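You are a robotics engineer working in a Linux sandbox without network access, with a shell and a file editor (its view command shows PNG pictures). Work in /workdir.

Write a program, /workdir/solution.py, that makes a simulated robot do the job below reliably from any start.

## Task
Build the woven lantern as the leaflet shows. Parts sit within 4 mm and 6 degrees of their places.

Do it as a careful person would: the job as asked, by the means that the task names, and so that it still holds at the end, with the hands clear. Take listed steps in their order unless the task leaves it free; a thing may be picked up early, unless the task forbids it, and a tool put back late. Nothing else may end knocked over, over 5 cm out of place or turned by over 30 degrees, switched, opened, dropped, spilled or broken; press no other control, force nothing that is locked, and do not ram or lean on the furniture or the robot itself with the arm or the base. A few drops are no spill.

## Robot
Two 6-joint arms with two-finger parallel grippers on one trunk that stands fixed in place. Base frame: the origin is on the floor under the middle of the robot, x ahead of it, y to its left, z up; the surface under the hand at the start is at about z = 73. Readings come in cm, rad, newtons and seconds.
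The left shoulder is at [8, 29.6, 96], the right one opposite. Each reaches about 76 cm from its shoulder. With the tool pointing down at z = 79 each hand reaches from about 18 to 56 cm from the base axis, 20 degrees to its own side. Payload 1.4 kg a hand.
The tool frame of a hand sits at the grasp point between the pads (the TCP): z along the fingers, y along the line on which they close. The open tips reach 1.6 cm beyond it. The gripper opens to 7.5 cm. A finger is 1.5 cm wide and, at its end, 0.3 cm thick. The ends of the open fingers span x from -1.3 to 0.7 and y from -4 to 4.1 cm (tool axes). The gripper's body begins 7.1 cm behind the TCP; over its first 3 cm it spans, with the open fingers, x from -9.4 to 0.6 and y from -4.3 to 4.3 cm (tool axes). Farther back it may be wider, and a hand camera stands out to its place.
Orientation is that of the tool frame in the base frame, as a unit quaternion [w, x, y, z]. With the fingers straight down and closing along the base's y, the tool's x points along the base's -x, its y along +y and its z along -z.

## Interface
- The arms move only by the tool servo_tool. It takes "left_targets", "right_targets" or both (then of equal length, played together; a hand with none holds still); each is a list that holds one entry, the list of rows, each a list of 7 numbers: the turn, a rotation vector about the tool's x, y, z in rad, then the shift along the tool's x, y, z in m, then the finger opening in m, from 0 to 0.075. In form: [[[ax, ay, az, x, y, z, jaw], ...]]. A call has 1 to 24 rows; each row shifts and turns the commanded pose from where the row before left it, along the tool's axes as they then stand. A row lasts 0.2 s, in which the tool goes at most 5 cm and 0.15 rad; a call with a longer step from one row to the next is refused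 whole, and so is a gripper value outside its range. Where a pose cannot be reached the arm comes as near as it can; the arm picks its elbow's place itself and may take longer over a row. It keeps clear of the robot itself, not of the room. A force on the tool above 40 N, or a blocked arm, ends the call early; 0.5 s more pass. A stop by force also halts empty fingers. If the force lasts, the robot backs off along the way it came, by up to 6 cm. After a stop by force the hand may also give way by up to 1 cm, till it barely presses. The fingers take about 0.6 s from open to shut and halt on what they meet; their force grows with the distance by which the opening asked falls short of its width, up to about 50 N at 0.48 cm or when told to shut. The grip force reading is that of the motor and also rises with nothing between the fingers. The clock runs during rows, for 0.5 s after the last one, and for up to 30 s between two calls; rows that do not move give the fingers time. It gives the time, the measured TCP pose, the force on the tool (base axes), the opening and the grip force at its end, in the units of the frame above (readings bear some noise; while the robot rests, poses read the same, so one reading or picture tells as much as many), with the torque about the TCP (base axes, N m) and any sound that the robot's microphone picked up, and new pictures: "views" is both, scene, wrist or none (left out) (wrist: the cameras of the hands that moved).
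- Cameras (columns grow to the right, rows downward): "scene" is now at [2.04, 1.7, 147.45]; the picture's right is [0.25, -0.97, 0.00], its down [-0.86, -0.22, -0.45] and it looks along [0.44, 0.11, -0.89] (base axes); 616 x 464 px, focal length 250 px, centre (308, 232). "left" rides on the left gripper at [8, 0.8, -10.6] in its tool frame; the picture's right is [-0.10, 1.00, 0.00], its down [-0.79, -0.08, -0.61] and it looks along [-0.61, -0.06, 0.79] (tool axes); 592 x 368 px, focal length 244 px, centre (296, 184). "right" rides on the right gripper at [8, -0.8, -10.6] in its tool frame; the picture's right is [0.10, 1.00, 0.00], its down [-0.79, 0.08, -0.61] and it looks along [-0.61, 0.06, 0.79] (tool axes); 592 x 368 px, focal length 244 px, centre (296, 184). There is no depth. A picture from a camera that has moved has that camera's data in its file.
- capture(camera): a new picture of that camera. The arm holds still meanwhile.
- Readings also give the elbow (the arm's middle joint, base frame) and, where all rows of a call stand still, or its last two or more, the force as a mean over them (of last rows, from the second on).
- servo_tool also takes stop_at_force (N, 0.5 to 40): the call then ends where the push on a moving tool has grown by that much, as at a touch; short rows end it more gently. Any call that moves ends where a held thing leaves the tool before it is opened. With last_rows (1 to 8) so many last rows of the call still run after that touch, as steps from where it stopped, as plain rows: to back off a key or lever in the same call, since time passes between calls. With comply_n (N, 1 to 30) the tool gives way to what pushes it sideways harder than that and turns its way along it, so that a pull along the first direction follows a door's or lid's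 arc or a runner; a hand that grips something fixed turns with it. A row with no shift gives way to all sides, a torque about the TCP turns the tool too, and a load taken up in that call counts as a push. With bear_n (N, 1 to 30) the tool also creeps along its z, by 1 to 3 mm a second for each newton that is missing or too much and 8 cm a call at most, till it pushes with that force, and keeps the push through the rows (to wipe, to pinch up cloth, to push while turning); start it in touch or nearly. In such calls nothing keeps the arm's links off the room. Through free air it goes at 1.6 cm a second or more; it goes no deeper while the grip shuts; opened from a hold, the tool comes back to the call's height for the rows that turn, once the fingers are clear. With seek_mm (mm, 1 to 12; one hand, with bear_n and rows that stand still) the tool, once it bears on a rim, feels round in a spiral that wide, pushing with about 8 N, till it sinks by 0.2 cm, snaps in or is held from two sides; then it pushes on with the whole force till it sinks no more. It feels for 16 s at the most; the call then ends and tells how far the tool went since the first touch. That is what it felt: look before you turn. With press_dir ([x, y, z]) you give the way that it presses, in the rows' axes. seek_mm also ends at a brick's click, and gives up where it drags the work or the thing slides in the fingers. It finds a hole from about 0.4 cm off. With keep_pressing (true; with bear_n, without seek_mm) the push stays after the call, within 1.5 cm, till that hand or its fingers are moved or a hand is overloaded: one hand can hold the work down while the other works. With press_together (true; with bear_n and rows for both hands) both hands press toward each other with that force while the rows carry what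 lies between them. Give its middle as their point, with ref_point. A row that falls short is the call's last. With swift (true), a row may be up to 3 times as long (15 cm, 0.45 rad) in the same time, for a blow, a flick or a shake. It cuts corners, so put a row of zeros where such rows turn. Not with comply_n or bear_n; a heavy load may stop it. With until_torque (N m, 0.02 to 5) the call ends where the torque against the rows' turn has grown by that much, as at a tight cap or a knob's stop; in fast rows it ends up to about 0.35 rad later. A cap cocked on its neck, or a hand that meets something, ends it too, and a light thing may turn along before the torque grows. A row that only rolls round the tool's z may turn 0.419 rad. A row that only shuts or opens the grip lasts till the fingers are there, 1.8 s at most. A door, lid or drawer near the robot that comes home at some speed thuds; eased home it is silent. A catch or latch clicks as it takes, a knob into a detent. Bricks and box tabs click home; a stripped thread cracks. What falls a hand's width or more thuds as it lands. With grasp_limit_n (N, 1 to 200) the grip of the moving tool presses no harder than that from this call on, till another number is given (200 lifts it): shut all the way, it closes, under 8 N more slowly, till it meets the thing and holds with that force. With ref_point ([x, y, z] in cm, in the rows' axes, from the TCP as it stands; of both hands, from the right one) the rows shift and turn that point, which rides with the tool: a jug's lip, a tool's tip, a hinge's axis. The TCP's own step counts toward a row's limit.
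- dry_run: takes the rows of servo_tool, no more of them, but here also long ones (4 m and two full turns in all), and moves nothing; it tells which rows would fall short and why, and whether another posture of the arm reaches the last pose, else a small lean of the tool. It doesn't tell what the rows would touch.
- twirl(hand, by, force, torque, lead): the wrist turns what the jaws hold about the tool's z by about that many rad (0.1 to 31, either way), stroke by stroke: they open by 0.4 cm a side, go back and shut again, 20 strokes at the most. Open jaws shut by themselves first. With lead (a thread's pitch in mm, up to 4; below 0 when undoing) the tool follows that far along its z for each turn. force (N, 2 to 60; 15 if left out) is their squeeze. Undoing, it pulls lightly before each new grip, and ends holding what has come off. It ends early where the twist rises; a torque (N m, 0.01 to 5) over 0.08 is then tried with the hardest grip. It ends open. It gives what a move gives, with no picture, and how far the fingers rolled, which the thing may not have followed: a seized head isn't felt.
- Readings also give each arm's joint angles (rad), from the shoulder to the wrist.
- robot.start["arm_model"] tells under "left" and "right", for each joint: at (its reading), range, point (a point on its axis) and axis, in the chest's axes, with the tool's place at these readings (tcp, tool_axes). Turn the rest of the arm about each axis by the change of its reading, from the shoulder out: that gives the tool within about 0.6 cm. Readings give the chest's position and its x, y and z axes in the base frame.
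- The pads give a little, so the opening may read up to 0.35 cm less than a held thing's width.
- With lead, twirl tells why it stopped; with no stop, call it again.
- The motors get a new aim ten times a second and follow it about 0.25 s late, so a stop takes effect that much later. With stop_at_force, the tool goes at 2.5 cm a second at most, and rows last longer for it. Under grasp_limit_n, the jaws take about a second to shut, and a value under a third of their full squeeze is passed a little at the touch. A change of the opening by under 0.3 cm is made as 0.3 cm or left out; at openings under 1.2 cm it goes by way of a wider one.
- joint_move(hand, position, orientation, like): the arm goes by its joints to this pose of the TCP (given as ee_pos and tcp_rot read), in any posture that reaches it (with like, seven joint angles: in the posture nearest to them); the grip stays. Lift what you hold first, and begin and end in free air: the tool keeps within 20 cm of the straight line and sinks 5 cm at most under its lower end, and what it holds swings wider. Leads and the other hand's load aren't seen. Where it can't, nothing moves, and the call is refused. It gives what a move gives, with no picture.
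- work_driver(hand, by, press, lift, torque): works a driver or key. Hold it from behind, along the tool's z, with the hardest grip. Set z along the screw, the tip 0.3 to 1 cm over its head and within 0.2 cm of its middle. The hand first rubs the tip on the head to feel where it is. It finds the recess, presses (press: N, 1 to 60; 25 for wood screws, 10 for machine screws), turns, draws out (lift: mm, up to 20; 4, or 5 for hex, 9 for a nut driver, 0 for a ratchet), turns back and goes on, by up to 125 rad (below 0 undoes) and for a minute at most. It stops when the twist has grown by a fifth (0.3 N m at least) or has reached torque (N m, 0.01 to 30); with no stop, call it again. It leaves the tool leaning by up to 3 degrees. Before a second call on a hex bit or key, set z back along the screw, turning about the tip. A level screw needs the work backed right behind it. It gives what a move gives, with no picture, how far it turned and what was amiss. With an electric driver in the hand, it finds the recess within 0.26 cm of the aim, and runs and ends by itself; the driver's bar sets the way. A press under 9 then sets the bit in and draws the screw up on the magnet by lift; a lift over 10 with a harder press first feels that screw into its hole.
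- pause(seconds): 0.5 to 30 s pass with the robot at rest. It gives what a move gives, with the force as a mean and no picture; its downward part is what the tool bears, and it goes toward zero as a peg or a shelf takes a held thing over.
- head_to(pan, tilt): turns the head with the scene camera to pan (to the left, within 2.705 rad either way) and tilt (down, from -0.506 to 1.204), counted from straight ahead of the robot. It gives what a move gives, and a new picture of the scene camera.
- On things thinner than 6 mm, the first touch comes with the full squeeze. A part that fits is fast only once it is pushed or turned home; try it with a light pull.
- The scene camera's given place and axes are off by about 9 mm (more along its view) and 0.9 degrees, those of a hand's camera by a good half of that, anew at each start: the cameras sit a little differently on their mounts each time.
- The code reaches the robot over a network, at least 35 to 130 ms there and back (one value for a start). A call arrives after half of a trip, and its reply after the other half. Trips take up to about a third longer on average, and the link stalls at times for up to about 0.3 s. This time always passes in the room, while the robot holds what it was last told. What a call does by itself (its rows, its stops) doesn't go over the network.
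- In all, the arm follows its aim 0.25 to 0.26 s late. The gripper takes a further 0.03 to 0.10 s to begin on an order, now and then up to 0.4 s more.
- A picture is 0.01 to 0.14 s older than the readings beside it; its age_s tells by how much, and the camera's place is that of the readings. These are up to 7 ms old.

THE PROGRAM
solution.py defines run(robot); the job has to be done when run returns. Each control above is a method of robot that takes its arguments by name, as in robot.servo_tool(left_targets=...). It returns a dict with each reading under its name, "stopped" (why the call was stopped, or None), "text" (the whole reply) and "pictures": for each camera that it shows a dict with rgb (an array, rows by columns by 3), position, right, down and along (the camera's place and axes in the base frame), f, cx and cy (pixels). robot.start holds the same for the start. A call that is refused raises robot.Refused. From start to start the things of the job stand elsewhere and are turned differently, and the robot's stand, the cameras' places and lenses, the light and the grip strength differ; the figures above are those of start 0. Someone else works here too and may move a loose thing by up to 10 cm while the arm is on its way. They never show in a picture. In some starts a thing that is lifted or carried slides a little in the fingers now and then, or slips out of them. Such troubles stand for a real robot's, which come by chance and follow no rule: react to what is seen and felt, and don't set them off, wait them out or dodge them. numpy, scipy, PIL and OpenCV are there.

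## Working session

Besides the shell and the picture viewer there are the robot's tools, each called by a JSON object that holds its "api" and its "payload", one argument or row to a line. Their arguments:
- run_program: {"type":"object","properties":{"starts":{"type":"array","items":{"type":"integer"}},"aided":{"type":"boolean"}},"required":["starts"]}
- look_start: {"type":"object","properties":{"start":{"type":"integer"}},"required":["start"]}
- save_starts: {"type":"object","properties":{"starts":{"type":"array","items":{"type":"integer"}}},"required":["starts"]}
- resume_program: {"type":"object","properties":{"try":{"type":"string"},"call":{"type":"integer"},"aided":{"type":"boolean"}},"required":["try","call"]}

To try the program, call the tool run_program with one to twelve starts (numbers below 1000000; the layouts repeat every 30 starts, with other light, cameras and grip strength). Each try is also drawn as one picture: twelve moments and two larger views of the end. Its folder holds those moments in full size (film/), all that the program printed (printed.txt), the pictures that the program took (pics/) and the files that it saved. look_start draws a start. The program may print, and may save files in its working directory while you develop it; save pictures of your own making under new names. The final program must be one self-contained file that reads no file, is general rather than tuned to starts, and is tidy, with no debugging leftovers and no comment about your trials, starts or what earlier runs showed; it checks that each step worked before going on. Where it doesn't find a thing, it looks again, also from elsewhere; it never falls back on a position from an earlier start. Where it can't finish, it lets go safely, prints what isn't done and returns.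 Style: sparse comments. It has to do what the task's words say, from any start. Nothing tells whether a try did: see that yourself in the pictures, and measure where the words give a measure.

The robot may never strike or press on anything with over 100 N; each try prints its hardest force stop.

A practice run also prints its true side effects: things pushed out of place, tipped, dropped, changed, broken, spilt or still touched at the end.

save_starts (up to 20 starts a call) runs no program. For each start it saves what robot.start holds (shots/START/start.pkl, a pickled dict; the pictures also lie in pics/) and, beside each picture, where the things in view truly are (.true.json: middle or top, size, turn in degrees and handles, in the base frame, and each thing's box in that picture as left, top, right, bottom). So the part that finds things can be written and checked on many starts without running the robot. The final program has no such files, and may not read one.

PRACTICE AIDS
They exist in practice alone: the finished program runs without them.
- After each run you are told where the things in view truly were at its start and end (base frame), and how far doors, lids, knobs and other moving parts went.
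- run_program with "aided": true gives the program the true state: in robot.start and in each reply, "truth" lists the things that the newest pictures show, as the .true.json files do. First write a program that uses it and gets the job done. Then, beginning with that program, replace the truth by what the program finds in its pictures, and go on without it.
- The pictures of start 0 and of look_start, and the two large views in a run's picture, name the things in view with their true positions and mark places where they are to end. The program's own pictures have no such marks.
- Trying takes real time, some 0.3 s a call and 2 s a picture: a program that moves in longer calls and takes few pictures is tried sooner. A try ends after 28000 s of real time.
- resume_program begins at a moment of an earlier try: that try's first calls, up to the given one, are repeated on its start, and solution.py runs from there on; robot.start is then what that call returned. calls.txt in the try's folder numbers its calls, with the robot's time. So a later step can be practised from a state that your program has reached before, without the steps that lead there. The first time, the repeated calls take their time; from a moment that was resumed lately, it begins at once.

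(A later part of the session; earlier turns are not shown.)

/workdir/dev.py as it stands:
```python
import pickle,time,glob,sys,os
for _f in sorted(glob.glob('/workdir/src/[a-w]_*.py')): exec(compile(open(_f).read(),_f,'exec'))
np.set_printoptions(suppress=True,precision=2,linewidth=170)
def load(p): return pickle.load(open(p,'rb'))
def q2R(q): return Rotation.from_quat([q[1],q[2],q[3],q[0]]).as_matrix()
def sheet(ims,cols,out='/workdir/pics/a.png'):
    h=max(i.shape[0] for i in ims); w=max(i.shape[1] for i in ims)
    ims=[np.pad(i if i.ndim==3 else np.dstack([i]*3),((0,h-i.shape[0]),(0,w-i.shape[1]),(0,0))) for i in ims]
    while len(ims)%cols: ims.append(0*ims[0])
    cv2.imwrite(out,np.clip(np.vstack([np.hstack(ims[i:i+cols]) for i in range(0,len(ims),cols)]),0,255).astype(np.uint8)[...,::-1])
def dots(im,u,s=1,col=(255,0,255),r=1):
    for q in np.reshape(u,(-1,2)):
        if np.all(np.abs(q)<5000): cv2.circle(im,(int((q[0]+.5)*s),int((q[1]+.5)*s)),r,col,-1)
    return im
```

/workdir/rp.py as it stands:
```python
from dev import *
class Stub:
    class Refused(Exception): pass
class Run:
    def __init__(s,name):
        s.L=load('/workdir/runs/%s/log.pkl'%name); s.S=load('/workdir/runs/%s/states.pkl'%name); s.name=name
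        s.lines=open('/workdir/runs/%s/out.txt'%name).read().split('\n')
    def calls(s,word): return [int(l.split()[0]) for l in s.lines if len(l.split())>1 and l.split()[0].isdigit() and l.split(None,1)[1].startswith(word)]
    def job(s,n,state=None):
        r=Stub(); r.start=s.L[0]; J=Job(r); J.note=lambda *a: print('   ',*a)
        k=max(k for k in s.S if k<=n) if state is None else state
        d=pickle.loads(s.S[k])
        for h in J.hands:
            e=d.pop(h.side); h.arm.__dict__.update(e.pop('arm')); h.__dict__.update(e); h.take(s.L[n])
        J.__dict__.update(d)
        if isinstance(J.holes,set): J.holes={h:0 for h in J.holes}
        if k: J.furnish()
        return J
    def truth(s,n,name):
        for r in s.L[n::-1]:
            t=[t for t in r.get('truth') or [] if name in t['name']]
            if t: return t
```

```bash
cd /workdir && cat src/c_view.py src/c_view2.py
```

```text
def table_colour(picture):
    rgb = picture["rgb"].astype(float)
    greenness = rgb[..., 1] - rgb[..., ::2].max(2)
    return rgb[greenness >= 0.6 * np.percentile(greenness, 97)].mean(0) + 1


class View:
    """A picture together with the pose of the camera that took it. What lies behind the hidden balls is unknown."""

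    def __init__(self, picture, T=None, table=None, hidden=()):
        self.rgb = picture["rgb"].astype(np.float32)
        self.f, self.centre = picture["f"], np.array([picture["cx"], picture["cy"]]) - 0.5
        axes = np.stack([picture["right"], picture["down"], picture["along"]], 1)
        self.T = pose(picture["position"], turn(turn_of(axes))) if T is None else T
        table = table_colour(picture) if table is None else table
        mask = np.zeros(self.rgb.shape[:2], np.uint8)
        for ball in hidden:
            depth = (ball[:3] - self.eye) @ self.T[:3, 2]
            if depth > 2 * ball[3]:
                cv2.circle(mask, self.pixel(ball[:3]).round().astype(int).tolist(), int(self.f * ball[3] / depth) + 4, 1, -1)
        self.rgb[mask > 0] = np.nan
        self.red = self.rgb[..., 0]
        self.green = self.rgb[..., 1] - self.red
        self.cane = self.rgb[..., 1] - 1.08 * table[1] / table[2] * self.rgb[..., 2]
        self.tint = np.log((self.rgb + 5) / (table + 5))
        warm, dark = (self.tint[..., 0] - self.tint[..., 1] - 0.04) / 0.1, (-self.tint[..., 1] - 0.4) / 0.25
        self.thing = np.clip(np.maximum(warm, dark), 0, 1)

    @property
    def eye(self):
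        return self.T[:3, 3]

    def pixel(self, P):
        p = (P - self.eye) @ self.T[:3, :3]
        return self.centre + self.f * p[..., :2] / np.maximum(p[..., 2:], 1e-3)

    def ray(self, u):
        u = (np.asarray(u) - self.centre) / self.f
        return unit(np.concatenate([u, np.ones(u.shape[:-1] + (1,))], -1) @ self.T[:3, :3].T)

    def on_level(self, u, z):
        ray = self.ray(u)
        return self.eye + ray * (z - self.eye[2]) / ray[..., 2:]

    def look(self, image, P):
        return sample(image, self.pixel(P))


def sample(image, u):
    if image.ndim == 3:
        return np.stack([sample(image[..., k], u) for k in range(3)], -1)
    return ndimage.map_coordinates(image, [u[..., 1], u[..., 0]], order=1, cval=np.nan)


def find_edges(image, u, normal, reach):
    """How far along each normal the image rises most steeply, and by how much; in colour, any change counts."""
    steps = np.arange(-reach - 1, reach + 1.01, 0.25)
    profile = sample(image, u[:, None] + steps[:, None] * normal[:, None])
    rise = np.nan_to_num(profile[:, 6:] - profile[:, :-6])
    rise = rise if image.ndim == 2 else np.linalg.norm(rise, axis=-1)
    best, near = rise.argmax(1), np.arange(-6, 7)
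    height = rise.max(1)
    window = np.take_along_axis(rise, np.clip(best[:, None] + near, 0, rise.shape[1] - 1), 1)
    weight = np.maximum(window - height[:, None] / 2, 0)
    return steps[best + 3] + 0.25 * (weight @ near) / (weight.sum(1) + 1e-9), height


def fit_outline(views, T, outline, reaches, spread, pivot=np.zeros(3)):
    """Moves a model from pose T until its outline lies on the pictures' edges.

    outline(view, eye, reach) yields (image, least rise, points, tangents, directions of the rise) in the
    model's frame; spread is how far it may turn about its pivot and shift. Returns the pose, its information
    matrix and the share of outline points that found their edge.
    """
    T = T @ pose(pivot)
    first, prior = T, np.diag(1 / np.square(spread))

    def edges(view, reach):
        for image, least, P, along, rising in outline(view, apply(inv(T), view.eye) + pivot, reach):
            P = P - pivot
            u = view.pixel(apply(T, P))
            normal = unit(view.pixel(apply(T, P + 0.01 * along)) - u + 1e-12)[:, ::-1] * [1, -1]
            normal *= np.sign(np.sum(normal * (view.pixel(apply(T, P + 0.01 * rising)) - u), 1))[:, None]
            shift, rise = find_edges(image, u, normal, reach)
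            yield np.c_[P, u + shift[:, None] * normal, normal, rise > least][np.isfinite(sample(view.red, u))]

    def misses(view, found):
        P, edge, normal, _ = np.split(found[found[:, 7] > 0], [3, 5, 7], 1)
        world = apply(T, P)
        u, depth = view.pixel(world), (world - view.eye) @ view.T[:3, 2]
        slope = np.c_[view.f * normal, -np.sum(normal * (u - view.centre), 1)] / depth[:, None] @ view.T[:3, :3].T
        return np.c_[np.cross(world - T[:3, 3], slope), slope, np.sum((edge - u) * normal, 1)]

    for reach in reaches:
        found = [np.vstack([np.zeros((0, 8)), *edges(view, reach)]) for view in views]
        for _ in range(4):
            rows = np.vstack(list(map(misses, views, found)))
            J, miss = rows[:, :6], rows[:, 6]
            weight = 4 / (1 + (miss / (0.25 * reach)) ** 2)
            information = J.T @ (J * weight[:, None])
            T = nudged(T, np.linalg.solve(information + prior, J.T @ (weight * miss) - prior @ offset(first, T)))
    return T @ pose(-pivot), information, np.sum(np.abs(miss) < max(1, reach / 2)) / max(sum(map(len, found)), 20)


def rim(centre, radius, n):
    """Points, tangents and outward directions of a level circle."""
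    out = around(n)
    return centre + radius * out, np.cross(Z, out), out


def fit_fingers(view, gap):
    """The tool's pose, and its information matrix, from the outline of the open fingers.

    The view's pose is that of the camera in the tool frame, as it is read.
    """
    image, curves = np.log(view.rgb.max(2) + 10), []
    for s in (-1, 1):
        z = np.linspace(1, -4.2, 24)
        curves.append((np.c_[FINGER_FRONT + 0 * z, s * (gap / 2 + np.interp(z, FINGER_Z, FINGER_THICK)), z], s * Y))
        z = np.linspace(1, -2.8, 16)
        x = np.interp(z, [-3, -2, -1, 0, 0.5, 1], [-3.72, -3.09, -2.45, -1.8, -1.36, -0.89])
        curves.append((np.c_[x, s * gap / 2 + 0 * z, z], -s * Y))
        curves.append((np.array([[FINGER_FRONT, s * (gap / 2 + y), 1.22] for y in (0.1, 0.15, 0.2)]), X + Z))
    P = np.vstack([c for c, _ in curves])
    along = np.vstack([np.gradient(c, axis=0) for c, _ in curves])
    out = np.vstack([unit(d) + 0 * c for c, d in curves])
    grid = np.mgrid[-1.2:1.21:0.15, -1.2:1.21:0.15, -1.8:1.81:0.3].reshape(3, -1).T @ view.T[:3, :3].T
    soft, moved = cv2.GaussianBlur(image, (0, 0), 1.5), P + grid[:, None]
    contrast = view.look(soft, moved + 0.17 * out) - view.look(soft, moved - 0.17 * out)
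    guess = grid[np.nansum(np.clip(contrast, -0.6, 0.6), 1).argmax()]
    outline = lambda *_: [(image, 0.2, P, along, out)]
    return fit_outline([view], pose(guess), outline, (6, 4, 3, 2, 2), [0.007] * 3 + [0.6] * 3)


def foot_rim(view, eye, reach):
    P, along, out = rim(np.zeros(3), FOOT_R, 96)
    P[out @ eye > FOOT_R, 2] = TABLE - FOOT_TOP
    yield view.green, 15, P, along, out


def foot_outline(view, eye, reach):
    yield from foot_rim(view, eye, reach)
    for hole in HOLE_CIRCLE * around(8):
        yield (view.red, 25, *rim(hole, HOLE_R, 16))


def find_foot(view, near, reach=5):
    """The foot's pose (origin on its top, x toward a hole), the information matrix and the fit's quality."""
    grid = np.mgrid[-reach:reach:0.25, -reach:reach:0.25].reshape(2, -1).T
    spots = np.c_[grid + near[:2, 3], np.full(len(grid), FOOT_TOP)][:, None]
    brown = np.clip(-view.green / 20, -1, 1)
    contrast = view.look(brown, spots + 7.4 * around(48)) - view.look(brown, spots + 8.6 * around(48))
    T = pose(spots[np.nansum(contrast, 1).argmax(), 0])
    T = fit_outline([view], T, foot_rim, (9, 6), [0.03] * 3 + [2] * 3)[0]
    yaws = np.radians(np.arange(0, 45, 1.0))
    holes = HOLE_CIRCLE * level(yaws[:, None] + np.arange(8) * np.pi / 4)
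    darkness = np.nanmean(view.look(cv2.GaussianBlur(view.red, (0, 0), 2), apply(T, holes)), 1)
    T = T @ pose(R=turn(yaws[np.nan_to_num(darkness, nan=255).argmin()] * Z))
    return fit_outline([view], T, foot_outline, (4, 3, 2, 2), [0.1] * 3 + [2] * 3)


def rack_outline(view, eye, reach):
    for out in around(4):
        u = np.linspace(-0.92, 0.92, 24)[:, None]
        along, outward = np.cross(Z, out) + 0 * u, out + 0 * u
        top, plate = (out + u * along) * RACK_BLOCK, (out + u * along) * RACK_PLATE
        facing = out @ (eye - out * RACK_PLATE)
        if facing > 2:
            yield view.red, 20, top, along, -outward
            yield view.green, 15, plate + (TABLE - RACK_TOP) * Z, along, outward
        elif -facing > eye[2] * (out @ (out * (RACK_PLATE - RACK_BLOCK))) / 2.5:
            yield view.green, 15, top, along, outward
        elif facing < 0:
            yield view.green, 15, plate + (TABLE + 0.6 - RACK_TOP) * Z, along, outward


def find_rack(view, near, reach=5):
    """The rack's pose (origin in the middle of its top), the information matrix and the fit's quality."""
    grid = np.mgrid[-reach:reach:0.25, -reach:reach:0.25, 0:1].reshape(3, -1).T[:, None]
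    wood, scores, guesses = np.clip(-view.green / 20, -1, 1) + view.red / 128, [], []
    images, _, P, _, rising = zip(*rack_outline(view, apply(inv(near), view.eye), 0))
    inward = np.vstack([d if image is view.red else -d for image, d in zip(images, rising)])
    for yaw in np.linspace(-0.12, 0.12, 7):
        guesses.append(near @ pose(R=turn(yaw * Z)))
        inside, outside = (view.look(wood, grid + apply(guesses[-1], np.vstack(P) + d * inward)) for d in (0.4, -0.4))
        scores.append(np.nansum(inside - outside, 1))
    i, j = np.unravel_index(np.argmax(scores), np.shape(scores))
    T = fit_outline([view], shifted(guesses[i], grid[j, 0]), rack_outline, (7, 5), [0.03] * 3 + [2] * 3)[0]
    return fit_outline([view], T, rack_outline, (4, 3, 2, 2), [0.1] * 3 + [2] * 3)


def turned_like(T, other):
    """The foot's pose T, with its holes numbered as in the other pose."""
    eighths = np.round(offset(T, other)[2] / (np.pi / 4))
    return T @ pose(R=turn(eighths * np.pi / 4 * Z))


def whitener(information, jitter):
    covariance = np.linalg.inv(information + 1e-6 * np.eye(6)) + np.diag(np.square(jitter))
    return np.linalg.cholesky(np.linalg.inv(covariance)).T


def calibrate(arm, mount, fingers, sightings, marks, doubt):
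    """Fits the joints' errors and the camera's mount to sightings of marks that stand on the table.

    Returns the mount, the marks' poses and the misfit.
    """
    spread = np.r_[[0.012] * 3, [0.05] * 3, [0.002] * 4, [0.007] * 3, [0.5] * 3, [1.5] * 3, doubt * len(marks)]
    seen_tool, finger_weights = fingers[0], whitener(fingers[1], [0.002] * 3 + [0.02] * 3)
    usual = np.mean([s[1] for s in sightings], 0)

    def unpack(x):
        arm.zero, arm.sag, arm.shift = x[:6], np.r_[0, x[6:10], 0], x[16:19]
        return nudged(mount, x[10:16]), [nudged(T, np.r_[0, 0, d, 0]) for T, d in zip(marks, x[19:].reshape(-1, 3))]

    def misses(x):
        camera, poses = unpack(x)
        out = [x / spread, finger_weights @ offset(seen_tool, mount @ inv(camera))]
        out.append((offset(arm.fk(usual), arm.fk(arm.true_angles(usual)))[3:] + arm.shift) / 0.3)
        for mark, read, believed, seen, information in sightings:
            expected = believed @ inv(arm.fk(arm.true_angles(read)) @ camera) @ poses[mark]
            out.append(whitener(information, [0.003] * 3 + [0.1] * 3) @ offset(turned_like(seen, expected), expected))
        return np.concatenate(out)

    fit = least_squares(misses, np.zeros(len(spread)), x_scale=spread, loss="soft_l1", f_scale=2, max_nfev=12)
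    return (*unpack(fit.x), np.sqrt(np.mean(fit.fun[len(spread) + 9:] ** 2)))


def caneness(view):
    return np.clip((view.cane / (view.rgb[..., 1] + 8) - 0.05) / 0.17, 0, 1)


def rib_score(view, image, tops, tips):
    """How well ribs with these ends match the picture: along their length, at the top and at the tip."""
    down = unit(tips - tops)[..., None, :]
    tops, tips = tops[..., None, :], tips[..., None, :]

    def mean(P):
        values = view.look(image, P)
        return np.nansum(values, -1) / np.maximum(np.isfinite(values).sum(-1), 1)

    def facing(end, side):
        face = RIB_R * np.cross(side, down)
        return end + face * np.sign(np.sum(face * (view.eye - end), -1, keepdims=True))

    body = tops + down * np.linspace(0.5, np.linalg.norm(tips - tops, axis=-1).max() - 0.5, 16)[:, None]
    side, steps = unit(np.cross(down, body - view.eye)), np.array([0.15, 0.35, 0.6])[:, None] * down
    length = sum(mean(body + 0.2 * s * side) - mean(body + 0.62 * s * side) for s in (-1, 1)) / 2
    top, tip = facing(tops, side[..., :1, :]), facing(tips, side[..., -1:, :])
    return length, mean(top + steps) - mean(top - steps), mean(tip - 2 * steps) - mean(tip + 2 * steps)


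def rib_outline(shown, top=True):
    """The outline of a rib whose origin is its tip, from `shown` cm above the tip upward."""
    def outline(view, eye, reach):
        face = unit(eye * [1, 1, 0])
        side, out = np.cross(Z, face), level(heading(face) + np.linspace(-0.8, 0.8, 7))
        axis = np.linspace(shown + 0.6, RIB_LEN - 2.5, 30)[:, None] * Z
        for s in (-1, 1):
            yield view.cane, 8, axis + s * RIB_R * side, Z + 0 * axis, -s * side + 0 * axis
        if top:
            yield view.rgb[..., 2], 12, (RIB_R - 0.07) * out + RIB_LEN * Z, np.cross(Z, out), Z + 0 * out
        if shown == 0:
            yield view.cane, 8, (RIB_R - 0.03) * out + 0.1 * Z, np.cross(Z, out), Z + 0 * out
    return outline


def upright(tip, top, like=np.eye(3)):
    """The pose of a rib from its ends, turned as little as may be from the axes `like`."""
    up = unit(top - tip)
    axis = np.cross(like[:, 2], up)
    return pose(tip, turn(unit(axis + 1e-12) * np.arctan2(np.linalg.norm(axis), like[:, 2] @ up)) @ like)


def fit_rib(views, guess, outline, *how):
    T, _, quality = fit_outline(views, guess, outline, *how)
    return upright(T[:3, 3], apply(T, Z), guess[:3, :3]), quality


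def find_standing_rib(view, rib, reach=1.4):
    """The pose of a rib whose tip is known, as at the bottom of a hole, and how sure that is."""
    lean = np.mgrid[-reach:reach + 0.01:0.07, -reach:reach + 0.01:0.07].reshape(2, -1).T
    tip, tops = rib[:3, 3], apply(rib, np.c_[lean, np.full(len(lean), RIB_LEN)])
    length, top, _ = rib_score(view, caneness(view), tops, (tops + tip) / 2)
    best = np.argmax(length + top - 0.3 * np.linalg.norm(lean, axis=1))
    guess = upright(tip, tops[best], rib[:3, :3])
    T = fit_rib([view], guess, rib_outline(5), (4, 3, 2), [0.02] * 3 + [0.1, 0.1, 0.01])[0]
    return T, min(length[best] + top[best], 2 * length[best] + 0.5)


def find_end_face(view, rib):
    """How far a held rib's top lies beyond where it is thought: there the yellow cane turns grey."""
    slides = np.arange(-1.9, 0.9, 0.03)
    front = 0.95 * RIB_R * level(heading(apply(inv(rib), view.eye)) + np.array([[-0.4], [0], [0.4]]))
    red, blue = (view.look(view.rgb[..., k], apply(rib, front + (RIB_LEN + slides[:, None]) * Z)).mean(0) for k in (0, 2))
    greyer, lighter = (v[10:] - v[:-10] for v in (np.log((blue + 10) / (red + 10)), np.log(blue + 20)))
    edge = greyer + 0.7 * np.maximum(lighter, 0) > 0.13 + 1.5 / (blue[:-10] + 10)
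    return slides[10 + edge.argmax()] if edge.any() else 0


def find_held_rib(view, tool, held):
    """The rib's pose in the tool frame, looked for round the pose `held`, and the fit's quality."""
    slide = find_end_face(view, tool @ held)
    swing, across = np.mgrid[-0.3:0.3:0.008, -0.02:0.021:0.008].reshape(2, -1)
    up = Rotation.from_rotvec(np.c_[across, swing, 0 * swing]).apply(held[:3, 2])
    tops, image = apply(held, (RIB_LEN - 1) * Z) + (1 + slide) * up, caneness(view)
    image[:80] *= np.clip(view.red[:80] / 30 - 2, 0, 1)
    length, _, tip = rib_score(view, image, apply(tool, tops), apply(tool, tops - RIB_LEN * up))
    best = np.argmax(length + tip - 0.5 * np.abs(swing))
    guess = tool @ upright(tops[best] - RIB_LEN * up[best], tops[best], held[:3, :3])
    T, quality = fit_rib([view], guess, rib_outline(0, False), (3, 2, 2), [0.02] * 3 + [0.03] * 3, (RIB_LEN - 1) * Z)
    return inv(tool) @ T, min(quality, tip[best])


def find_offered_rib(views, rib):
    """The pose of a rib that the other hand holds out, from pictures of its free end, and how sure that is."""
    images = [caneness(view) for view in views]

    def scores(tops):
        return np.mean([rib_score(view, image, tops, tops - 5 * rib[:3, 2]) for view, image in zip(views, images)], 0)

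    tops = apply(rib, np.mgrid[-2.5:2.51:0.12, -2.5:2.51:0.12, 0:1].reshape(3, -1).T + (RIB_LEN - 1.5) * Z)
    tops = tops[scores(tops)[0].argmax()] + np.arange(-1, 4, 0.1)[:, None] * rib[:3, 2]
    length, top, _ = scores(tops)
    best = np.argmax(length + top)
    guess = shifted(rib, tops[best] - apply(rib, RIB_LEN * Z))
    T = fit_rib(views, guess, rib_outline(8, False), (6, 4, 3, 2), [0.05] * 3 + [0.3] * 3, (RIB_LEN - 1) * Z)[0]
    return T @ pose(((tops[best] - apply(T, RIB_LEN * Z)) @ T[:3, 2]) * Z), length[best] + top[best]


def search_lying_ribs(view, near, reach):
    """The best lines of cane near a place, as their match and their ends on the table's level."""
    steps = np.arange(-reach - 10, reach + 10, 0.2)
    grid, image = np.stack(np.meshgrid(steps, steps, [0]), -1)[:, :, 0], caneness(view) * (view.green < 10)
    image, lines = cv2.GaussianBlur(np.nan_to_num(image).astype(np.float32), (0, 0), 0.5), []
    for yaw in np.arange(0, np.pi, 0.03):
        P = [*near[:2], TABLE + RIB_R] + grid @ turn(yaw * Z).T
        flat = cv2.remap(image, view.pixel(P).astype(np.float32), None, cv2.INTER_LINEAR)
        ridge = np.maximum(cv2.blur(flat, (1, 3)) - np.maximum(np.roll(flat, 5, 0), np.roll(flat, -5, 0)), 0)
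        score = cv2.blur(ridge, (int(RIB_LEN / 0.2), 1)) * (np.linalg.norm(grid, axis=-1) < reach) * (P[..., 0] > 12)
        lines.append((score.max(), P.reshape(-1, 3)[score.argmax()] + np.outer([-0.5, 0.5], RIB_LEN * level(yaw))))
    return sorted(lines, key=lambda found: -found[0])


def find_hole(view, hole):
    grid = hole + np.mgrid[-1:1.01:0.1, -1:1.01:0.1, 0:1].reshape(3, -1).T[:, None]
    contrast = np.nanmean(np.nan_to_num(view.look(view.red, grid + 0.7 * around(12)), nan=100), 1)
    contrast -= np.nan_to_num(view.look(view.red, grid + 0.25 * around(6)), nan=255).mean(1)
    outline = lambda *_: [(view.red, 25, *rim(np.zeros(3), HOLE_R, 24))]
    T, _, quality = fit_outline([view], pose(grid[contrast.argmax(), 0]), outline, (3, 2, 2), [1e-4] * 3 + [0.3, 0.3, 1e-3])
    return T[:3, 3], quality
```

```bash
cd /workdir && cat src/c_view3.py src/c_view4.py src/d_room.py src/x_log.py src/y_base.py src/z_drop.py build.py
```

```text
class Shape:
    """A round part: all that lies within `skin` of its profile, a chain of (radius, height) points.

    Its tint is its colour against the table's, on a log scale; the mix of colours rises at its edge.
    """

    def __init__(self, profile, skin, tint, mix=(-1, 1, 0)):
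        self.profile, self.skin, self.tint, self.mix = np.array(profile, float), skin, tint, np.float32(mix)
        self.radius, self.height = self.profile.max(0) + skin

    def hoops(self, step):
        return np.vstack([line(a, b, step)[:-1] for a, b in zip(self.profile, self.profile[1:])] + [self.profile[-1]])

    def distance(self, P):
        flat = np.stack([np.linalg.norm(P[..., :2], axis=-1), P[..., 2]], -1)
        return np.min([rod(a, b, self.skin)(flat) for a, b in zip(self.profile, self.profile[1:])], 0)

    def solid(self, T):
        return lambda P: self.distance(apply(inv(T), P))

    def balls(self, T):
        P = np.vstack([z * Z + r * around(int(5 * r) + 1) for r, z in self.hoops(2.5)])
        return np.c_[apply(T, P), np.full(len(P), self.skin + 0.1)]

    def edges(self, eye, n=64, step=3.0):
        """Points of the silhouette, tangents, and directions that lead off the part."""
        r, z = self.hoops(min(step, self.radius / 2)).T[..., None, None]
        centres = (r * around(n) + z * Z).reshape(-1, 3)
        along, ray = np.cross(Z, centres), unit(centres - eye)
        off = unit(np.cross(along, ray) + 1e-9)
        P, along, ray, off = (np.r_[a, b] for a, b in ((centres, centres), (along, along), (ray, ray), (off, -off)))
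        P = P + self.skin * off
        depths = line(-2 * self.radius - 2, 2 * self.radius + 2, 0.3)[:, None, None]
        seen = self.distance(P + depths * ray).min(0) > -0.015
        seen &= self.distance(P + 0.25 * off + depths * ray).min(0) > 0.15
        return P[seen], unit(along[seen] + 1e-9), off[seen]

    def outline(self, view, eye, reach):
        yield (view.rgb @ self.mix, 10, *self.edges(eye))

    def template(self, eye):
        """Points that lie just inside the silhouette, and points just outside it."""
        P, _, off = self.edges(eye, 32)
        return P - (0.7 if self.profile[-1, 0] < 1 else 0.3) * off, P + 0.7 * off


def band(k, *looks):
    return Shape([(6.93 - 0.513 * k, 0.26), (6.52 - 0.513 * k, 2.64)], 0.255, *looks)


SHAPES = {
    "foot": Shape([(0.1, 0.2), (7.8, 0.2), (7.8, 1.8), (0.1, 1.8)], 0.2, (0.3, -0.1, -0.15)),
    "candle": Shape([(0.1, 0.15), (1.75, 0.15), (1.75, 4.85), (0.1, 4.85)], 0.15, (0.55, 0.35, 0.42), np.eye(3)),
    "black band": band(0, (-1, -1.08, -1.04), (0, 1, 0)),
    "wide openwork band": band(1, (0.38, 0.14, 0.08)),
    "striped band": band(2, (0.02, -0.22, -0.29)),
    "narrow openwork band": band(3, (0.35, 0.1, 0.04)),
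    "red band": band(4, (0.06, -0.68, -0.67)),
    "crown": Shape([(4.38, 0.27), (4.1, 1.8), (3.4, 2.35), (0.1, 2.43)], 0.27, (-0.8, -0.95, -0.88), (0, 1, 0)),
}
STACK = list(SHAPES)[2:]


def spots_in(x0, x1, y0, y1, step):
    return np.mgrid[x0:x1:step, y0:y1:step, TABLE:TABLE + 1].reshape(3, -1).T


def matcher(view, tint):
    """A function that picks the spot where a thing of this tint best fills some points and leaves others bare."""
    def unlike(colour):
        amiss = colour - tint
        return 0.6 * np.maximum(np.abs(amiss.mean(-1)) - 0.12, 0) + 3 * np.maximum(amiss.std(-1) - 0.04, 0)

    in_the_way = view.thing * np.clip(1.5 - 6 * unlike(view.tint), 0.5, 1.5)
    image = np.dstack([np.isfinite(view.thing), view.thing, in_the_way, view.tint])
    image = np.pad(np.nan_to_num(image).astype(np.float32), ((1, 1), (1, 1), (0, 0)))

    def mean(P):
        u = np.clip(view.pixel(P) + 1.5, 0, np.array(image.shape[1::-1]) - 1).astype(int)
        means = image[u[..., 1], u[..., 0]].mean(1)
        return means[:, 1:] / np.maximum(means[:, :1], 0.01), np.minimum(means[:, 0] / 0.6, 1)

    def best(spots, inside, outside):
        (filled, known), (bare, also_known) = mean(spots[:, None] + inside), mean(spots[:, None] + outside)
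        score = (filled[:, 0] - bare[:, 1] - unlike(filled[:, 2:])) * known * also_known
        return score.max(), spots[score.argmax()]

    return best


def find_part(view, shape, near, reach):
    """The pose of a round part that lies on the table near a place, and how well it matches."""
    x, y, _ = spot = near[:3, 3]
    best = matcher(view, shape.tint)
    for width in (reach, 1):
        score, spot = best(spots_in(x - width, x + width, y - width, y + width, 0.2), *shape.template(view.eye - spot))
        x, y, _ = spot
    T = fit_outline([view], pose(spot), shape.outline, (8, 5, 3), [1e-3] * 3 + [1, 1, 0.01])[0]
    T, _, quality = fit_outline([view], T, shape.outline, (3, 2), [0.005] * 3 + [0.3, 0.3, 0.1])
    return pose(T[:3, 3]), (score + quality) / 2


def find_held_part(view, shape, held):
    """A held part's pose in the tool frame, which is the view's frame, and the fit's quality."""
    def fit(reaches, tilt, shift):
        spread = [0.005, 0.012, 0.005, shift, 0.1, shift] if shape.radius < 3 else [tilt] * 3 + [shift] * 3
        return fit_outline([view], held, shape.outline, reaches, spread, shape.height / 2 * Z)[::2]

    near, far = fit((7, 4, 3, 3), 0.015, 0.3), fit((16, 10, 6, 4, 3, 3), 0.1, 1)
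    return far if far[1] > near[1] + 0.15 else near


def search_table(view, names):
    """The poses of those parts that are seen; no two are given the same place."""
    matches, tile = [], spots_in(0, 12, 0, 12, 0.4) * [1, 1, 0]
    for name in names:
        best = matcher(view, SHAPES[name].tint)
        for corner in spots_in(14, 74, -54, 78, 12):
            inside, outside = SHAPES[name].template(view.eye - corner - [6, 6, 0])
            if len(inside) > 8:
                matches.append((*best(corner + tile, inside, outside), name))
    found = {}
    for score, spot, name in sorted(matches, key=lambda match: -match[0]):
        apart = all(np.linalg.norm(spot - T[:3, 3]) > SHAPES[other].radius for other, T in found.items())
        if score > 0.6 and apart and name not in found:
            found[name] = pose(spot)
    return found


def search_rack(view):
    corners = np.sign(around(8)[1::2])
    border = np.vstack([line(a, b, 0.25) for a, b in zip(corners, np.roll(corners, 1, 0))])
    inside, outside = border * (RACK_BLOCK - 0.8) + 3 * Z, border * (RACK_PLATE + 1.5) + Z
    score, spot = matcher(view, (0.55, 0.22, 0.08))(spots_in(25, 65, -40, 40, 0.5), inside, outside)
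    return pose([*spot[:2], RACK_TOP]) if score > 0.4 else None


def search_leaflet(view):
    """The leaflet's pose: the origin is in the middle of its lower edge, x toward its back."""
    up = np.linspace(1, 10, 10)[:, None] * LEAFLET_UP
    edges = (line(-20 * Y, 20 * Y, 1.2), Y, -LEAFLET_UP), (21 * Y + up, LEAFLET_UP, Y), (-21 * Y + up, LEAFLET_UP, -Y)
    P, along, out = (np.vstack([edge[i] + (i > 0) * 0 * edge[0] for edge in edges]) for i in range(3))
    best, spots, matches = matcher(view, (0.5, 0.3, 0.42)), spots_in(44, 72, -10, 55, 0.7), []
    for yaw in np.arange(-0.6, 0.61, 0.04):
        R = turn(yaw * Z)
        matches.append((*best(spots, (P - 0.9 * out) @ R.T, (P + 1.2 * out) @ R.T), R))
    score, spot, R = max(matches, key=lambda match: match[0])
    outline = lambda *_: [(-view.red, 20, P, along, out)]
    return fit_outline([view], pose(spot, R), outline, (4, 3), [1e-4, 1e-4, 0.1, 1, 1, 1e-3])[0] if score > 0.4 else None


def in_the_open(P, eye, solids, beyond):
    """Which lines of sight to these points, and on for some way beyond them, pass all the solids."""
    rays = P + line(-22, beyond, 0.4)[:, None, None] * unit(P - eye)
    return np.min([solid(rays).min(0) for solid in solids], 0) > 0.05


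def anchor(views, foot, screens):
    """The foot's place by its rim, and the fit's quality; each view is then turned to show it just there."""
    rims = {}
    for view in views:
        image, least, P, along, out = next(foot_rim(view, apply(inv(foot), view.eye), 0))
        seen = in_the_open(apply(foot, P + 0.3 * out), view.eye, screens, 0)
        rims[view] = [(image, least, P[seen], along[seen], out[seen])]
    outline = lambda view, *_: rims[view]
    foot, qualities = fit_outline(views, foot, outline, (8, 6, 4), [1e-4] * 3 + [1, 1, 1e-3])[0], []
    for view in views:
        T, _, quality = fit_outline([view], foot, outline, (5, 3, 2), [0.01] * 3 + [0.01] * 3, apply(inv(foot), view.eye))
        view.T = foot @ inv(T) @ view.T
        qualities.append(quality)
    return foot, min(qualities)


def find_stacked_part(views, shape, seat, others):
    """How far a part lies off its seat in the lantern, and the fit's quality."""
    sides = {}
    for view in views:
        P, along, off = shape.edges(view.eye - seat[:3, 3], 128, 0.4)
        seen = in_the_open(seat[:3, 3] + P + 0.4 * off, view.eye, others, 22)
        sides[view] = [(view.rgb @ shape.mix, 10, P[seen], along[seen], off[seen])]
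    T, _, quality = fit_outline(views, seat, lambda view, *_: sides[view], (8, 6, 4, 3), [1e-4] * 3 + [0.5, 0.5, 0.01])
    return offset(seat, T)[3:], quality


def find_filled_holes(view, foot):
    """In a picture from right above: the holes that do not show as dark dots."""
    foot = fit_outline([view], foot, foot_rim, (8, 5, 3), [1e-3] * 3 + [1, 1, 0.3])[0]
    holes, soft = apply(foot, HOLE_CIRCLE * around(8))[:, None], cv2.GaussianBlur(view.red, (0, 0), 1)
    darkest = view.look(soft, holes + spots_in(-0.4, 0.41, -0.4, 0.41, 0.1) * [1, 1, 0]).min(1)
    return np.flatnonzero(darkest > 0.6 * np.sort(view.look(soft, holes + around(12)))[:, 3])


def find_rib_tops(view, foot):
    """In a picture from right above: the eight tops, how far each has slid sideways, and the poorest match."""
    image, outs = np.log(view.rgb[..., 1] + 30), around(8) @ foot[:3, :3].T
    spots = spots_in(-4, 4, -4, 4, 0.04) * [1, 1, 0]
    spots = spots[np.abs(np.linalg.norm(spots, axis=1) - 2.8) < 1]
    middle = np.r_[foot[:2, 3], RIB_TOP]
    inside, outside = (np.sort(view.look(image, middle + spots[:, None] + r * around(24))) for r in (0.3, 0.5))
    score, tops = np.nan_to_num(inside[:, :12].mean(1) - outside[:, :16].mean(1)), []
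    for _ in range(8):
        poorest = score.max()
        tops.append(spots[score.argmax()])
        score[np.linalg.norm(spots - tops[-1], axis=1) < 0.7] = 0
    tops = np.array(tops)[linear_sum_assignment(outs @ np.transpose(tops), maximize=True)[1]]
    circle = least_squares(lambda c: np.sum((tops - c) * outs, 1) - c[2], 2.7 * Z, loss="soft_l1", f_scale=0.05).x
    return middle + tops, np.sum((tops - circle) * np.cross(Z, outs), 1), poorest


def rod(a, b, radius):
    def distance(P):
        u = np.clip(np.sum((P - a) * (b - a), -1) / np.sum((b - a) ** 2, -1), 0, 1)
        return np.linalg.norm(P - a - u[..., None] * (b - a), axis=-1) - radius
    return distance


def beyond(d):
    return np.linalg.norm(np.maximum(d, 0), axis=-1) + np.minimum(d.max(-1), 0)


def box(T, half):
    return lambda P: beyond(np.abs(apply(inv(T), P)) - half)


def drum(centre, radius, top):
    return lambda P: beyond(np.stack([np.linalg.norm(P[..., :2] - centre[:2], axis=-1) - radius, P[..., 2] - top], -1))


def leaflet_solid(T):
    board, stand = box(T @ pose([10, 0, 13]), [10.5, 21.5, 14]), T[:3, :3] @ np.cross(LEAFLET_UP, Y)
    return lambda P: np.maximum(board(P), (P - T[:3, 3]) @ stand - 0.5)


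def cloud(centres, radii):
    def distance(P):
        squares = np.sum(P ** 2, -1)[..., None] - 2 * P @ centres.T + np.sum(centres ** 2, 1)
        return np.min(np.sqrt(np.maximum(squares, 0)) - radii, -1)
    return distance


def moved(balls, T):
    balls = np.asarray(balls)
    return np.c_[apply(T, balls[:, :3]), balls[:, 3]]


def rib_balls(rib):
    return np.c_[apply(rib, line(0 * Z, RIB_LEN * Z, 0.75)), np.full(26, RIB_R)]


def rib_solid(rib):
    return rod(rib[:3, 3], apply(rib, (RIB_LEN - RIB_R) * Z), RIB_R + 0.05)


def shortest_way(start, goal, clearance, margin, low, high):
    """Corners of a path in joint space that keeps the margin, but for its ends, where there may be less."""
    ends = np.array([start, goal])
    at_ends = clearance(ends)

    def free(q):
        from_ends = np.linalg.norm((q[:, None] - ends) * LEVER, axis=-1)
        return clearance(q) >= np.minimum(margin, np.min(at_ends - 0.15 + 0.12 * from_ends, 1))

    def passable(a, b):
        steps = line(a * LEVER, b * LEVER, 1.0) / LEVER
        return free(steps[::5]).all() and free(steps).all()

    if passable(start, goal):
        return [start, goal]
    random, nodes, known = np.random.default_rng(0), ends, {(0, 1): False}
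    for width in (6, 10, 14, 20, 26):
        along = np.clip(random.uniform(-0.25, 1.25, (90, 1)), 0, 1)
        new = np.clip(start + along * (goal - start) + random.normal(size=(90, 6)) * width / np.maximum(LEVER, 30), low, high)
        nodes = np.vstack([nodes, new[clearance(new) > margin]])
        cost = np.linalg.norm((nodes[:, None] - nodes) * LEVER, axis=-1) + 4
        for (i, j), good in known.items():
            cost[i, j] = cost[j, i] = cost[i, j] * good
        for _ in range(250):
            before = dijkstra(cost, indices=1, return_predecessors=True)[1]
            if before[0] < 0:
                break
            way = [0]
            while way[-1] != 1:
                way.append(before[way[-1]])
            for i, j in map(sorted, zip(way, way[1:])):
                if (i, j) not in known:
                    known[i, j] = passable(nodes[i], nodes[j])
                if not known[i, j]:
                    cost[i, j] = cost[j, i] = 0
                    break
            else:
                return list(nodes[way])
    raise Trouble("there is no free way for the arm")


import pickle, traceback
np.set_printoptions(suppress=True,precision=2,linewidth=170)
OUT=[]
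def log(*a):
    if not OUT: OUT.append(open('out.txt','w'))
    print(*a,file=OUT[0]); OUT[0].flush()
class Spy:
    def __init__(s,robot): s.r=robot; s.start=robot.start; s.Refused=robot.Refused; s.L=[robot.start]
    def __getattr__(s,n):
        def call(**k):
            r=getattr(s.r,n)(**k); s.L.append(r)
            extra=[l for l in r['text'].split('\n') if l and not l.startswith(('left_','right_','chest','head','time','left joints','right joints','Picture','pictures','taken'))]
            if extra or r.get('stopped'): log('  #',len(s.L)-1,n,r.get('stopped'),[e[:200] for e in extra])
            return r
        return call
    def n(s): return len(s.L)-1
    def truth(s,name):
        for r in s.L[::-1]:
            t=[t for t in r.get('truth') or [] if name in t['name']]
            if t: return t
    def save(s): pickle.dump(s.L,open('log.pkl','wb'))
import os
final_run=run
def note(s,*a): log(s.robot.n(),*a)
Job.note=note
_attempt=Job.attempt
def attempt(s,step,*args):
    n=s.robot.n()
    if s.skip and step.__name__ in('get_bearings',) or step.__name__=='add_candle' and 'candle' in s.placed or s.skip and step.__name__=='add_ring' and args[0] in s.placed: return
    d={k:v for k,v in s.__dict__.items() if k not in('robot','solids','left','right','hands','skip')}
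    for h in s.hands: d[h.side]={k:v for k,v in h.__dict__.items() if k not in('robot','solids','other','reply','as_read')}; d[h.side]['arm']=h.arm.__dict__
    STATES[n]=pickle.dumps(d); log(n,'STEP',step.__name__,*[a for a in args if isinstance(a,str)])
    return _attempt(s,step,*args)
Job.attempt=attempt; Job.skip=False; STATES={}
_init=Job.__init__
def init(s,robot):
    if RESUME:
        old=pickle.load(open('/workdir/runs/%s/log.pkl'%RESUME[0],'rb'))[:RESUME[1]+1]; now=robot.start; robot.start=old[0]; robot.L=old
        _init(s,robot); STATES.update({k:v for k,v in pickle.load(open('/workdir/runs/%s/states.pkl'%RESUME[0],'rb')).items() if k<=RESUME[1]})
        d=pickle.loads(STATES[RESUME[1]])
        for h in s.hands:
            e=d.pop(h.side); h.arm.__dict__.update(e.pop('arm')); h.__dict__.update(e); h.take(now)
        s.__dict__.update(d); s.skip=True; s.furnish()
    else: _init(s,robot)
Job.__init__=init
def run(robot):
    robot=Spy(robot)
    try: final_run(robot)
    except Exception: log(traceback.format_exc()); print('EXC')
    robot.save(); pickle.dump(STATES,open('states.pkl','wb'))
# dev: lets ribs fall at chosen places and takes pictures
def build(self):
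    self.attempt(self.get_bearings)
    self.attempt(self.add_candle)
    for _ in range(2): self.attempt(self.add_rib)
    h=self.left; f=self.foot[:3,3]
    for k,spot in enumerate([f+[-3,5,0],self.at['red band'][:3,3]+[6,2,0],self.rack[:3,3]+[-14,2,0]]):
        self.fetch_rib(); h=self.left if self.left.holds else self.right
        opts=[]
        for z,yaw in itertools.product((78,81,84,87),(0,.4,-.4)):
            T=pose([*spot[:2],z],turn((h.arm.bearing(spot)+yaw)*Z)@turn(0.15*Y))@inv(h.held); opts.append((0.1*(z-78)+.2*abs(yaw),[T],T))
        T,room=h.choose(opts,1.5)
        if T is not None: h.go(T)
        h.let_go(3); self.robot.pause(seconds=3); h.rise(3*Z)
    self.attempt(self.recover)
    for v in self.scene_views(): pass
    self.attempt(lambda:0)
    self.note('ribs',[t['centre'] for t in self.robot.truth('rib')])
    for t in self.robot.truth('rib'):
        if t['centre'][2]<81:
            p=np.array(t['centre']); h=self.left if p[1]>-5 else self.right; self.ready(h)
            for yaw,tilt in((0.7,.3),(-.7,.3),(0,0)):
                if self.look_at(h,p,yaw,tilt,18): self.note('lying',h.side,t)
Job.build=build
# build.py final | dev [TRY CALL] [extra.py]
import glob,sys,re
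src=''.join(open(f).read() for f in sorted(glob.glob('/workdir/src/[a-w]_*.py')))
a=sys.argv[1:]
if a[0]=='final': src=re.sub(r'(?m)^ *self\.note\(.*\n','',src)
else:
    ex=[x for x in a[1:] if x.endswith('.py')]; a=[x for x in a if x not in ex]
    src+='RESUME=%r\n'%((a[1],int(a[2])) if len(a)>1 else None,)+''.join(open('/workdir/src/'+f).read() for f in ['x_log.py','y_base.py']+ex)
open('/workdir/solution.py','w').write(src.rstrip()+'\n')
```

```bash
cd /workdir
python3 build.py dev && python3 -c "import ast;ast.parse(open('solution.py').read())" && cat fake.py | head -70 && cat t35.py
```

```text
# kinematic dry run of the whole job on true layouts
import sys
from dev import *
import dev
A=load('lays.pkl'); G=dev.__dict__
LEAF=load('leaf.pkl')
class Rb:
    Refused=KeyError
def trial(s,verbose=False,edit=None):
    rb=Rb(); rb.start=load(f'shots/{s}/start.pkl'); a=A[s]; ev=[]; worst=[9]
    def note(self,*x):
        if verbose: print(*x)
        if x[0]=='TROUBLE': ev.append('!%s'%x[2])
        if x[0]=='set down': ev.append('ferry-%s-%s(%d,%d)'%(x[1][0],x[2][:4],*x[3][:2]))
        if x[0]=='push' and x[4]<0.6: ev.append('P%s%.1f'%(x[1][:2],x[4]))
        if x[0]=='straighten': ev.append('S%.1f'%x[2])
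        if x[0]=='offer': ev.append('H')
        if x[0]=='slide': ev.append('%.1f'%x[2])
        if x[0]=='over' and x[2]<0.5: ev.append('tight%.1f'%x[2])
        if x[0]=='pick' and (abs(x[6]-20)>15): ev.append('%s:t%d'%(x[2][:4],x[6]))
    Job.note=note
    def play(self,aims,jaw=None,**k):
        if jaw is not None: self.jaw=jaw; self.gap={0:.6*(not k.get('margin',0) and not len(aims)),3.2:2.5}.get(jaw,jaw)
        if len(aims): self.read=self.aim=np.array(aims[-1])
    Hand.play=play; Hand.view=lambda s,h=None:None
    G['find_part']=lambda v,sh,T,r:(T,1); G['find_held_part']=lambda v,sh,T:(T,1); G['find_standing_rib']=lambda v,T,r=0:(T,2)
    G['find_held_rib']=lambda v,t,h:(h,1); G['find_hole']=lambda v,h:(h,1); G['find_offered_rib']=lambda v,T:(T,2); G['fit_outline']=lambda v,T,*x:(T,0,1)
    rng=np.random.default_rng(s); cnt={}
    def anchor(views,foot,sc):
        if 'v' not in cnt:
            cnt['v']=1; d=[v-foot[:3,3] for v in views]; ev.append('V(%s)'%','.join('%d/%d/%d'%(np.degrees(heading(-x)),np.degrees(np.arccos(unit(x)[2])),np.linalg.norm(x)) for x in d))
        return foot,1
    G['anchor']=anchor; Hand.view=lambda s,h=None:(s.T@s.mount)[:3,3]
    def stacked(views,shape,seat,others):
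        k=round(seat[2,3]); cnt[k]=cnt.get(k,0)+1
        return (0.35*level(rng.uniform(0,7)) if cnt[k]<4 else np.zeros(3)),1
    G['find_stacked_part']=stacked
    def tops(view,foot):
        cnt['t']=cnt.get('t',0)+1; sl=rng.uniform(-.8,.8,8)*(cnt['t']==1); o=around(8)@foot[:3,:3].T
        return np.r_[foot[:2,3],RIB_TOP]+2.65*o+sl[:,None]*np.cross(Z,o),sl,1
    G['find_filled_holes']=lambda v,f:range(8)
    G['find_rib_tops']=tops
    def cal(self,hand,marks,doubt):
        n=0
        for T,_,views in marks:
            for v in views: n+=not self.look_at(hand,T[:3,3],*v)
        if n: ev.append('nolook%d'%n)
        hand.calibrated=True; return [m[0] for m in marks]
    Job.calibrate_hand=cal
    def bear(self):
        for h in self.hands: h.park()
        self.foot=pose([*a['foot']['centre'][:2],75],turn(np.radians(a['foot']['yaw'])*Z)); self.rack=pose([*a['ribs'].mean(0),RACK_TOP]); self.leaflet=LEAF[s]
        self.at={n:pose([*(a[n]['centre'][:2] if n in a else (26,68)),73]) for n in list(SHAPES)[1:]}
        if edit: edit(self)
        self.furnish()
        self.calibrate_hand(self.left,[(self.foot,0,((0, 0, 17), (0.7, 0.35, 14), (0, 0.6, 16), (-0.7, 0.35, 14))),(self.rack,0,((0, 0.3, 20), (0.5, 0.6, 19)))],0)
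    Job.get_bearings=bear
    Job.see_load=lambda s,h:None; Job.candle_stands=lambda s:True
    def rec(self): raise SystemError
    Job.recover=rec
    t=time.time(); J=Job(rb)
    try: J.build()
    except SystemError: ev.append('FAIL holes=%d placed=%d'%(len(J.holes),len(J.placed)))
    out=' '.join(ev)
    for k in range(8,1,-1): out=out.replace('H '*k,'H%d '%k)
    print(s,out,'%ds'%(time.time()-t),flush=True); return J
if __name__=='__main__':
    for s in sys.argv[1:]: trial(int(s.strip('v')),'v' in s)
from rp import *
def true_ends(t):
    a=np.radians(t['yaw']); return t['centre'],t['yaw'],t['tilt']
ims=[]
for name in ('028_start35','028_start37'):
    R=Run(name); n=max(R.S); J=R.job(n)
    hidden=np.vstack([rib_balls(T) for T in [*map(J.racked,J.slots),*map(J.planted,J.holes)]])
    for m in (n-2,):
        p=R.L[m]['pictures']['scene']; hid=hidden
        for k in range(5):
            v=View(p,shifted(View(p).T,J.scene_error),None,hid); t=time.time()
            sc,e=search_lying_ribs(v,np.array([42,15,73]),55)[0]
            print(name,m,round(sc,2),e.mean(0),np.degrees(heading(e[1]-e[0])).round(),round(time.time()-t,1))
            hid=np.vstack([hid,rib_balls(upright(*e))])
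    for m in R.calls('lying'):
        h=getattr(R.job(m),[l for l in R.lines if l.startswith('%d lying'%m)][0].split()[2]); v=h.view(hidden)
        t=eval([l for l in R.lines if l.startswith('%d lying'%m)][0].split(None,3)[3])
        sc,e=search_lying_ribs(v,np.array(t['centre']),6)[0]; print('  ',m,round(sc,2),e.mean(0),np.degrees(heading(e[1]-e[0])).round(),t['centre'])
        im=np.nan_to_num(v.rgb).copy(); dots(im,v.pixel(e),1,r=3); ims.append(cv2.resize(im[:300,100:500],None,fx=.66,fy=.66))
sheet(ims,6)
```

{"api": "run_program", "payload": {
  "starts": [50,59],
  "aided": true
}}

```text
start 50: the program ran to its end; ended at 881 s after 531 calls; force stops 0; side effects: none; picture: runs/029_start50/film.png
truly, at the start (base frame, cm): drilled lantern foot middle [42.2, 17.7, 74.5], turned 112.0 degrees; battery candle middle [19.9, 21.6, 76.3], turned -171.0 degrees; cane rib middle [40.5, 3.3, 82.5], turned 90.0 degrees; cane rib middle [40.5, -0.9, 82.5], turned 90.0 degrees; cane rib middle [40.5, -5.1, 82.5], turned 90.0 degrees; cane rib middle [40.5, -9.3, 82.5], turned 90.0 degrees; cane rib middle [45.5, 3.3, 82.5], turned 90.0 degrees; cane rib middle [45.5, -0.9, 82.5], turned 90.0 degrees; cane rib middle [45.5, -5.1, 82.5], turned 90.0 degrees; cane rib middle [45.5, -9.3, 82.5], turned 90.0 degrees; black lantern band middle [26.0, 61.5, 74.5], turned -109.0 degrees; wide openwork band middle [42.9, 37.6, 74.5], turned 180.0 degrees; striped lantern band middle [25.5, -26.2, 74.5], turned 47.0 degrees; narrow openwork band middle [49.0, 61.4, 74.5], turned 121.0 degrees; red lantern band middle [27.3, 37.5, 74.5], turned 45.0 degrees; black lantern crown middle [28.5, -0.2, 74.3], turned -1.0 degrees
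truly, at the end (base frame, cm): drilled lantern foot middle [42.2, 17.7, 74.5], turned 112.0 degrees; battery candle middle [42.3, 17.7, 78.5], turned 130.0 degrees; cane rib middle [46.5, 19.3, 82.5], turned 123.0 degrees; cane rib middle [40.5, 21.9, 82.5], turned 123.0 degrees; cane rib middle [44.2, 13.6, 82.5], turned 101.0 degrees; black lantern band middle [42.3, 17.7, 76.6], turned 169.0 degrees; wide openwork band middle [42.3, 17.5, 79.5], turned 146.0 degrees; striped lantern band middle [42.3, 17.6, 82.4], turned 95.0 degrees; narrow openwork band middle [42.3, 17.7, 85.3], turned 63.0 degrees; red lantern band middle [42.3, 17.6, 88.2], turned 18.0 degrees; black lantern crown middle [42.2, 17.7, 91.0], turned 30.0 degrees; cream inner hoop middle [26.8, -54.5, 73.7], turned -90.0 degrees; red-rayed woven tray middle [39.0, -75.0, 76.1], turned -90.0 degrees
The lantern is built.

start 59: the program ran to its end; ended at 1479 s after 869 calls; force stops 0; side effects: none; picture: runs/029_start59/film.png
truly, at the start (base frame, cm): drilled lantern foot middle [44.3, 16.9, 74.5], turned -50.0 degrees; battery candle middle [28.8, 23.5, 76.3], turned -90.0 degrees; cane rib middle [40.5, 3.3, 82.5], turned 90.0 degrees; cane rib middle [40.5, -0.9, 82.5], turned 90.0 degrees; cane rib middle [40.5, -5.1, 82.5], turned 90.0 degrees; cane rib middle [40.5, -9.3, 82.5], turned 90.0 degrees; cane rib middle [45.5, 3.3, 82.5], turned 90.0 degrees; cane rib middle [45.5, -0.9, 82.5], turned 90.0 degrees; cane rib middle [45.5, -5.1, 82.5], turned 90.0 degrees; cane rib middle [45.5, -9.3, 82.5], turned 90.0 degrees; black lantern band middle [27.6, 56.5, 74.5], turned -114.0 degrees; wide openwork band middle [43.4, 37.4, 74.5], turned -8.0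 degrees; striped lantern band middle [30.3, -25.5, 74.5], turned 170.0 degrees; narrow openwork band middle [53.2, 58.8, 74.5], turned -99.0 degrees; red lantern band middle [26.0, 38.1, 74.5], turned 171.0 degrees; black lantern crown middle [66.5, -5.6, 74.3], turned 86.0 degrees
truly, at the end (base frame, cm): drilled lantern foot middle [44.9, 16.4, 74.5], turned -47.0 degrees; battery candle middle [44.8, 16.4, 78.5], turned -88.0 degrees; cane rib middle [48.0, 13.1, 82.5], turned 122.0 degrees; cane rib middle [44.6, 11.8, 82.5], turned -103.0 degrees; cane rib middle [41.9, 12.9, 82.5], turned 122.0 degrees; cane rib middle [45.5, 20.9, 82.5], turned 146.0 degrees; cane rib middle [41.8, 19.7, 82.5], turned 122.0 degrees; cane rib middle [46.0, 11.8, 75.6], turned 57.0 degrees; black lantern band middle [44.7, 16.4, 77.0], turned -177.0 degrees; wide openwork band middle [44.9, 16.2, 80.0], turned -39.0 degrees; striped lantern band middle [44.8, 16.5, 82.8], turned -142.0 degrees; narrow openwork band middle [44.9, 16.2, 85.7], turned -147.0 degrees; red lantern band middle [44.7, 16.5, 88.6], turned 97.0 degrees; black lantern crown middle [44.9, 16.4, 91.5], turned 159.0 degrees; cream inner hoop middle [26.8, -54.5, 73.7], turned -90.0 degrees; red-rayed woven tray middle [39.0, -75.0, 76.1], turned -90.0 degrees
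The lantern is built.
```

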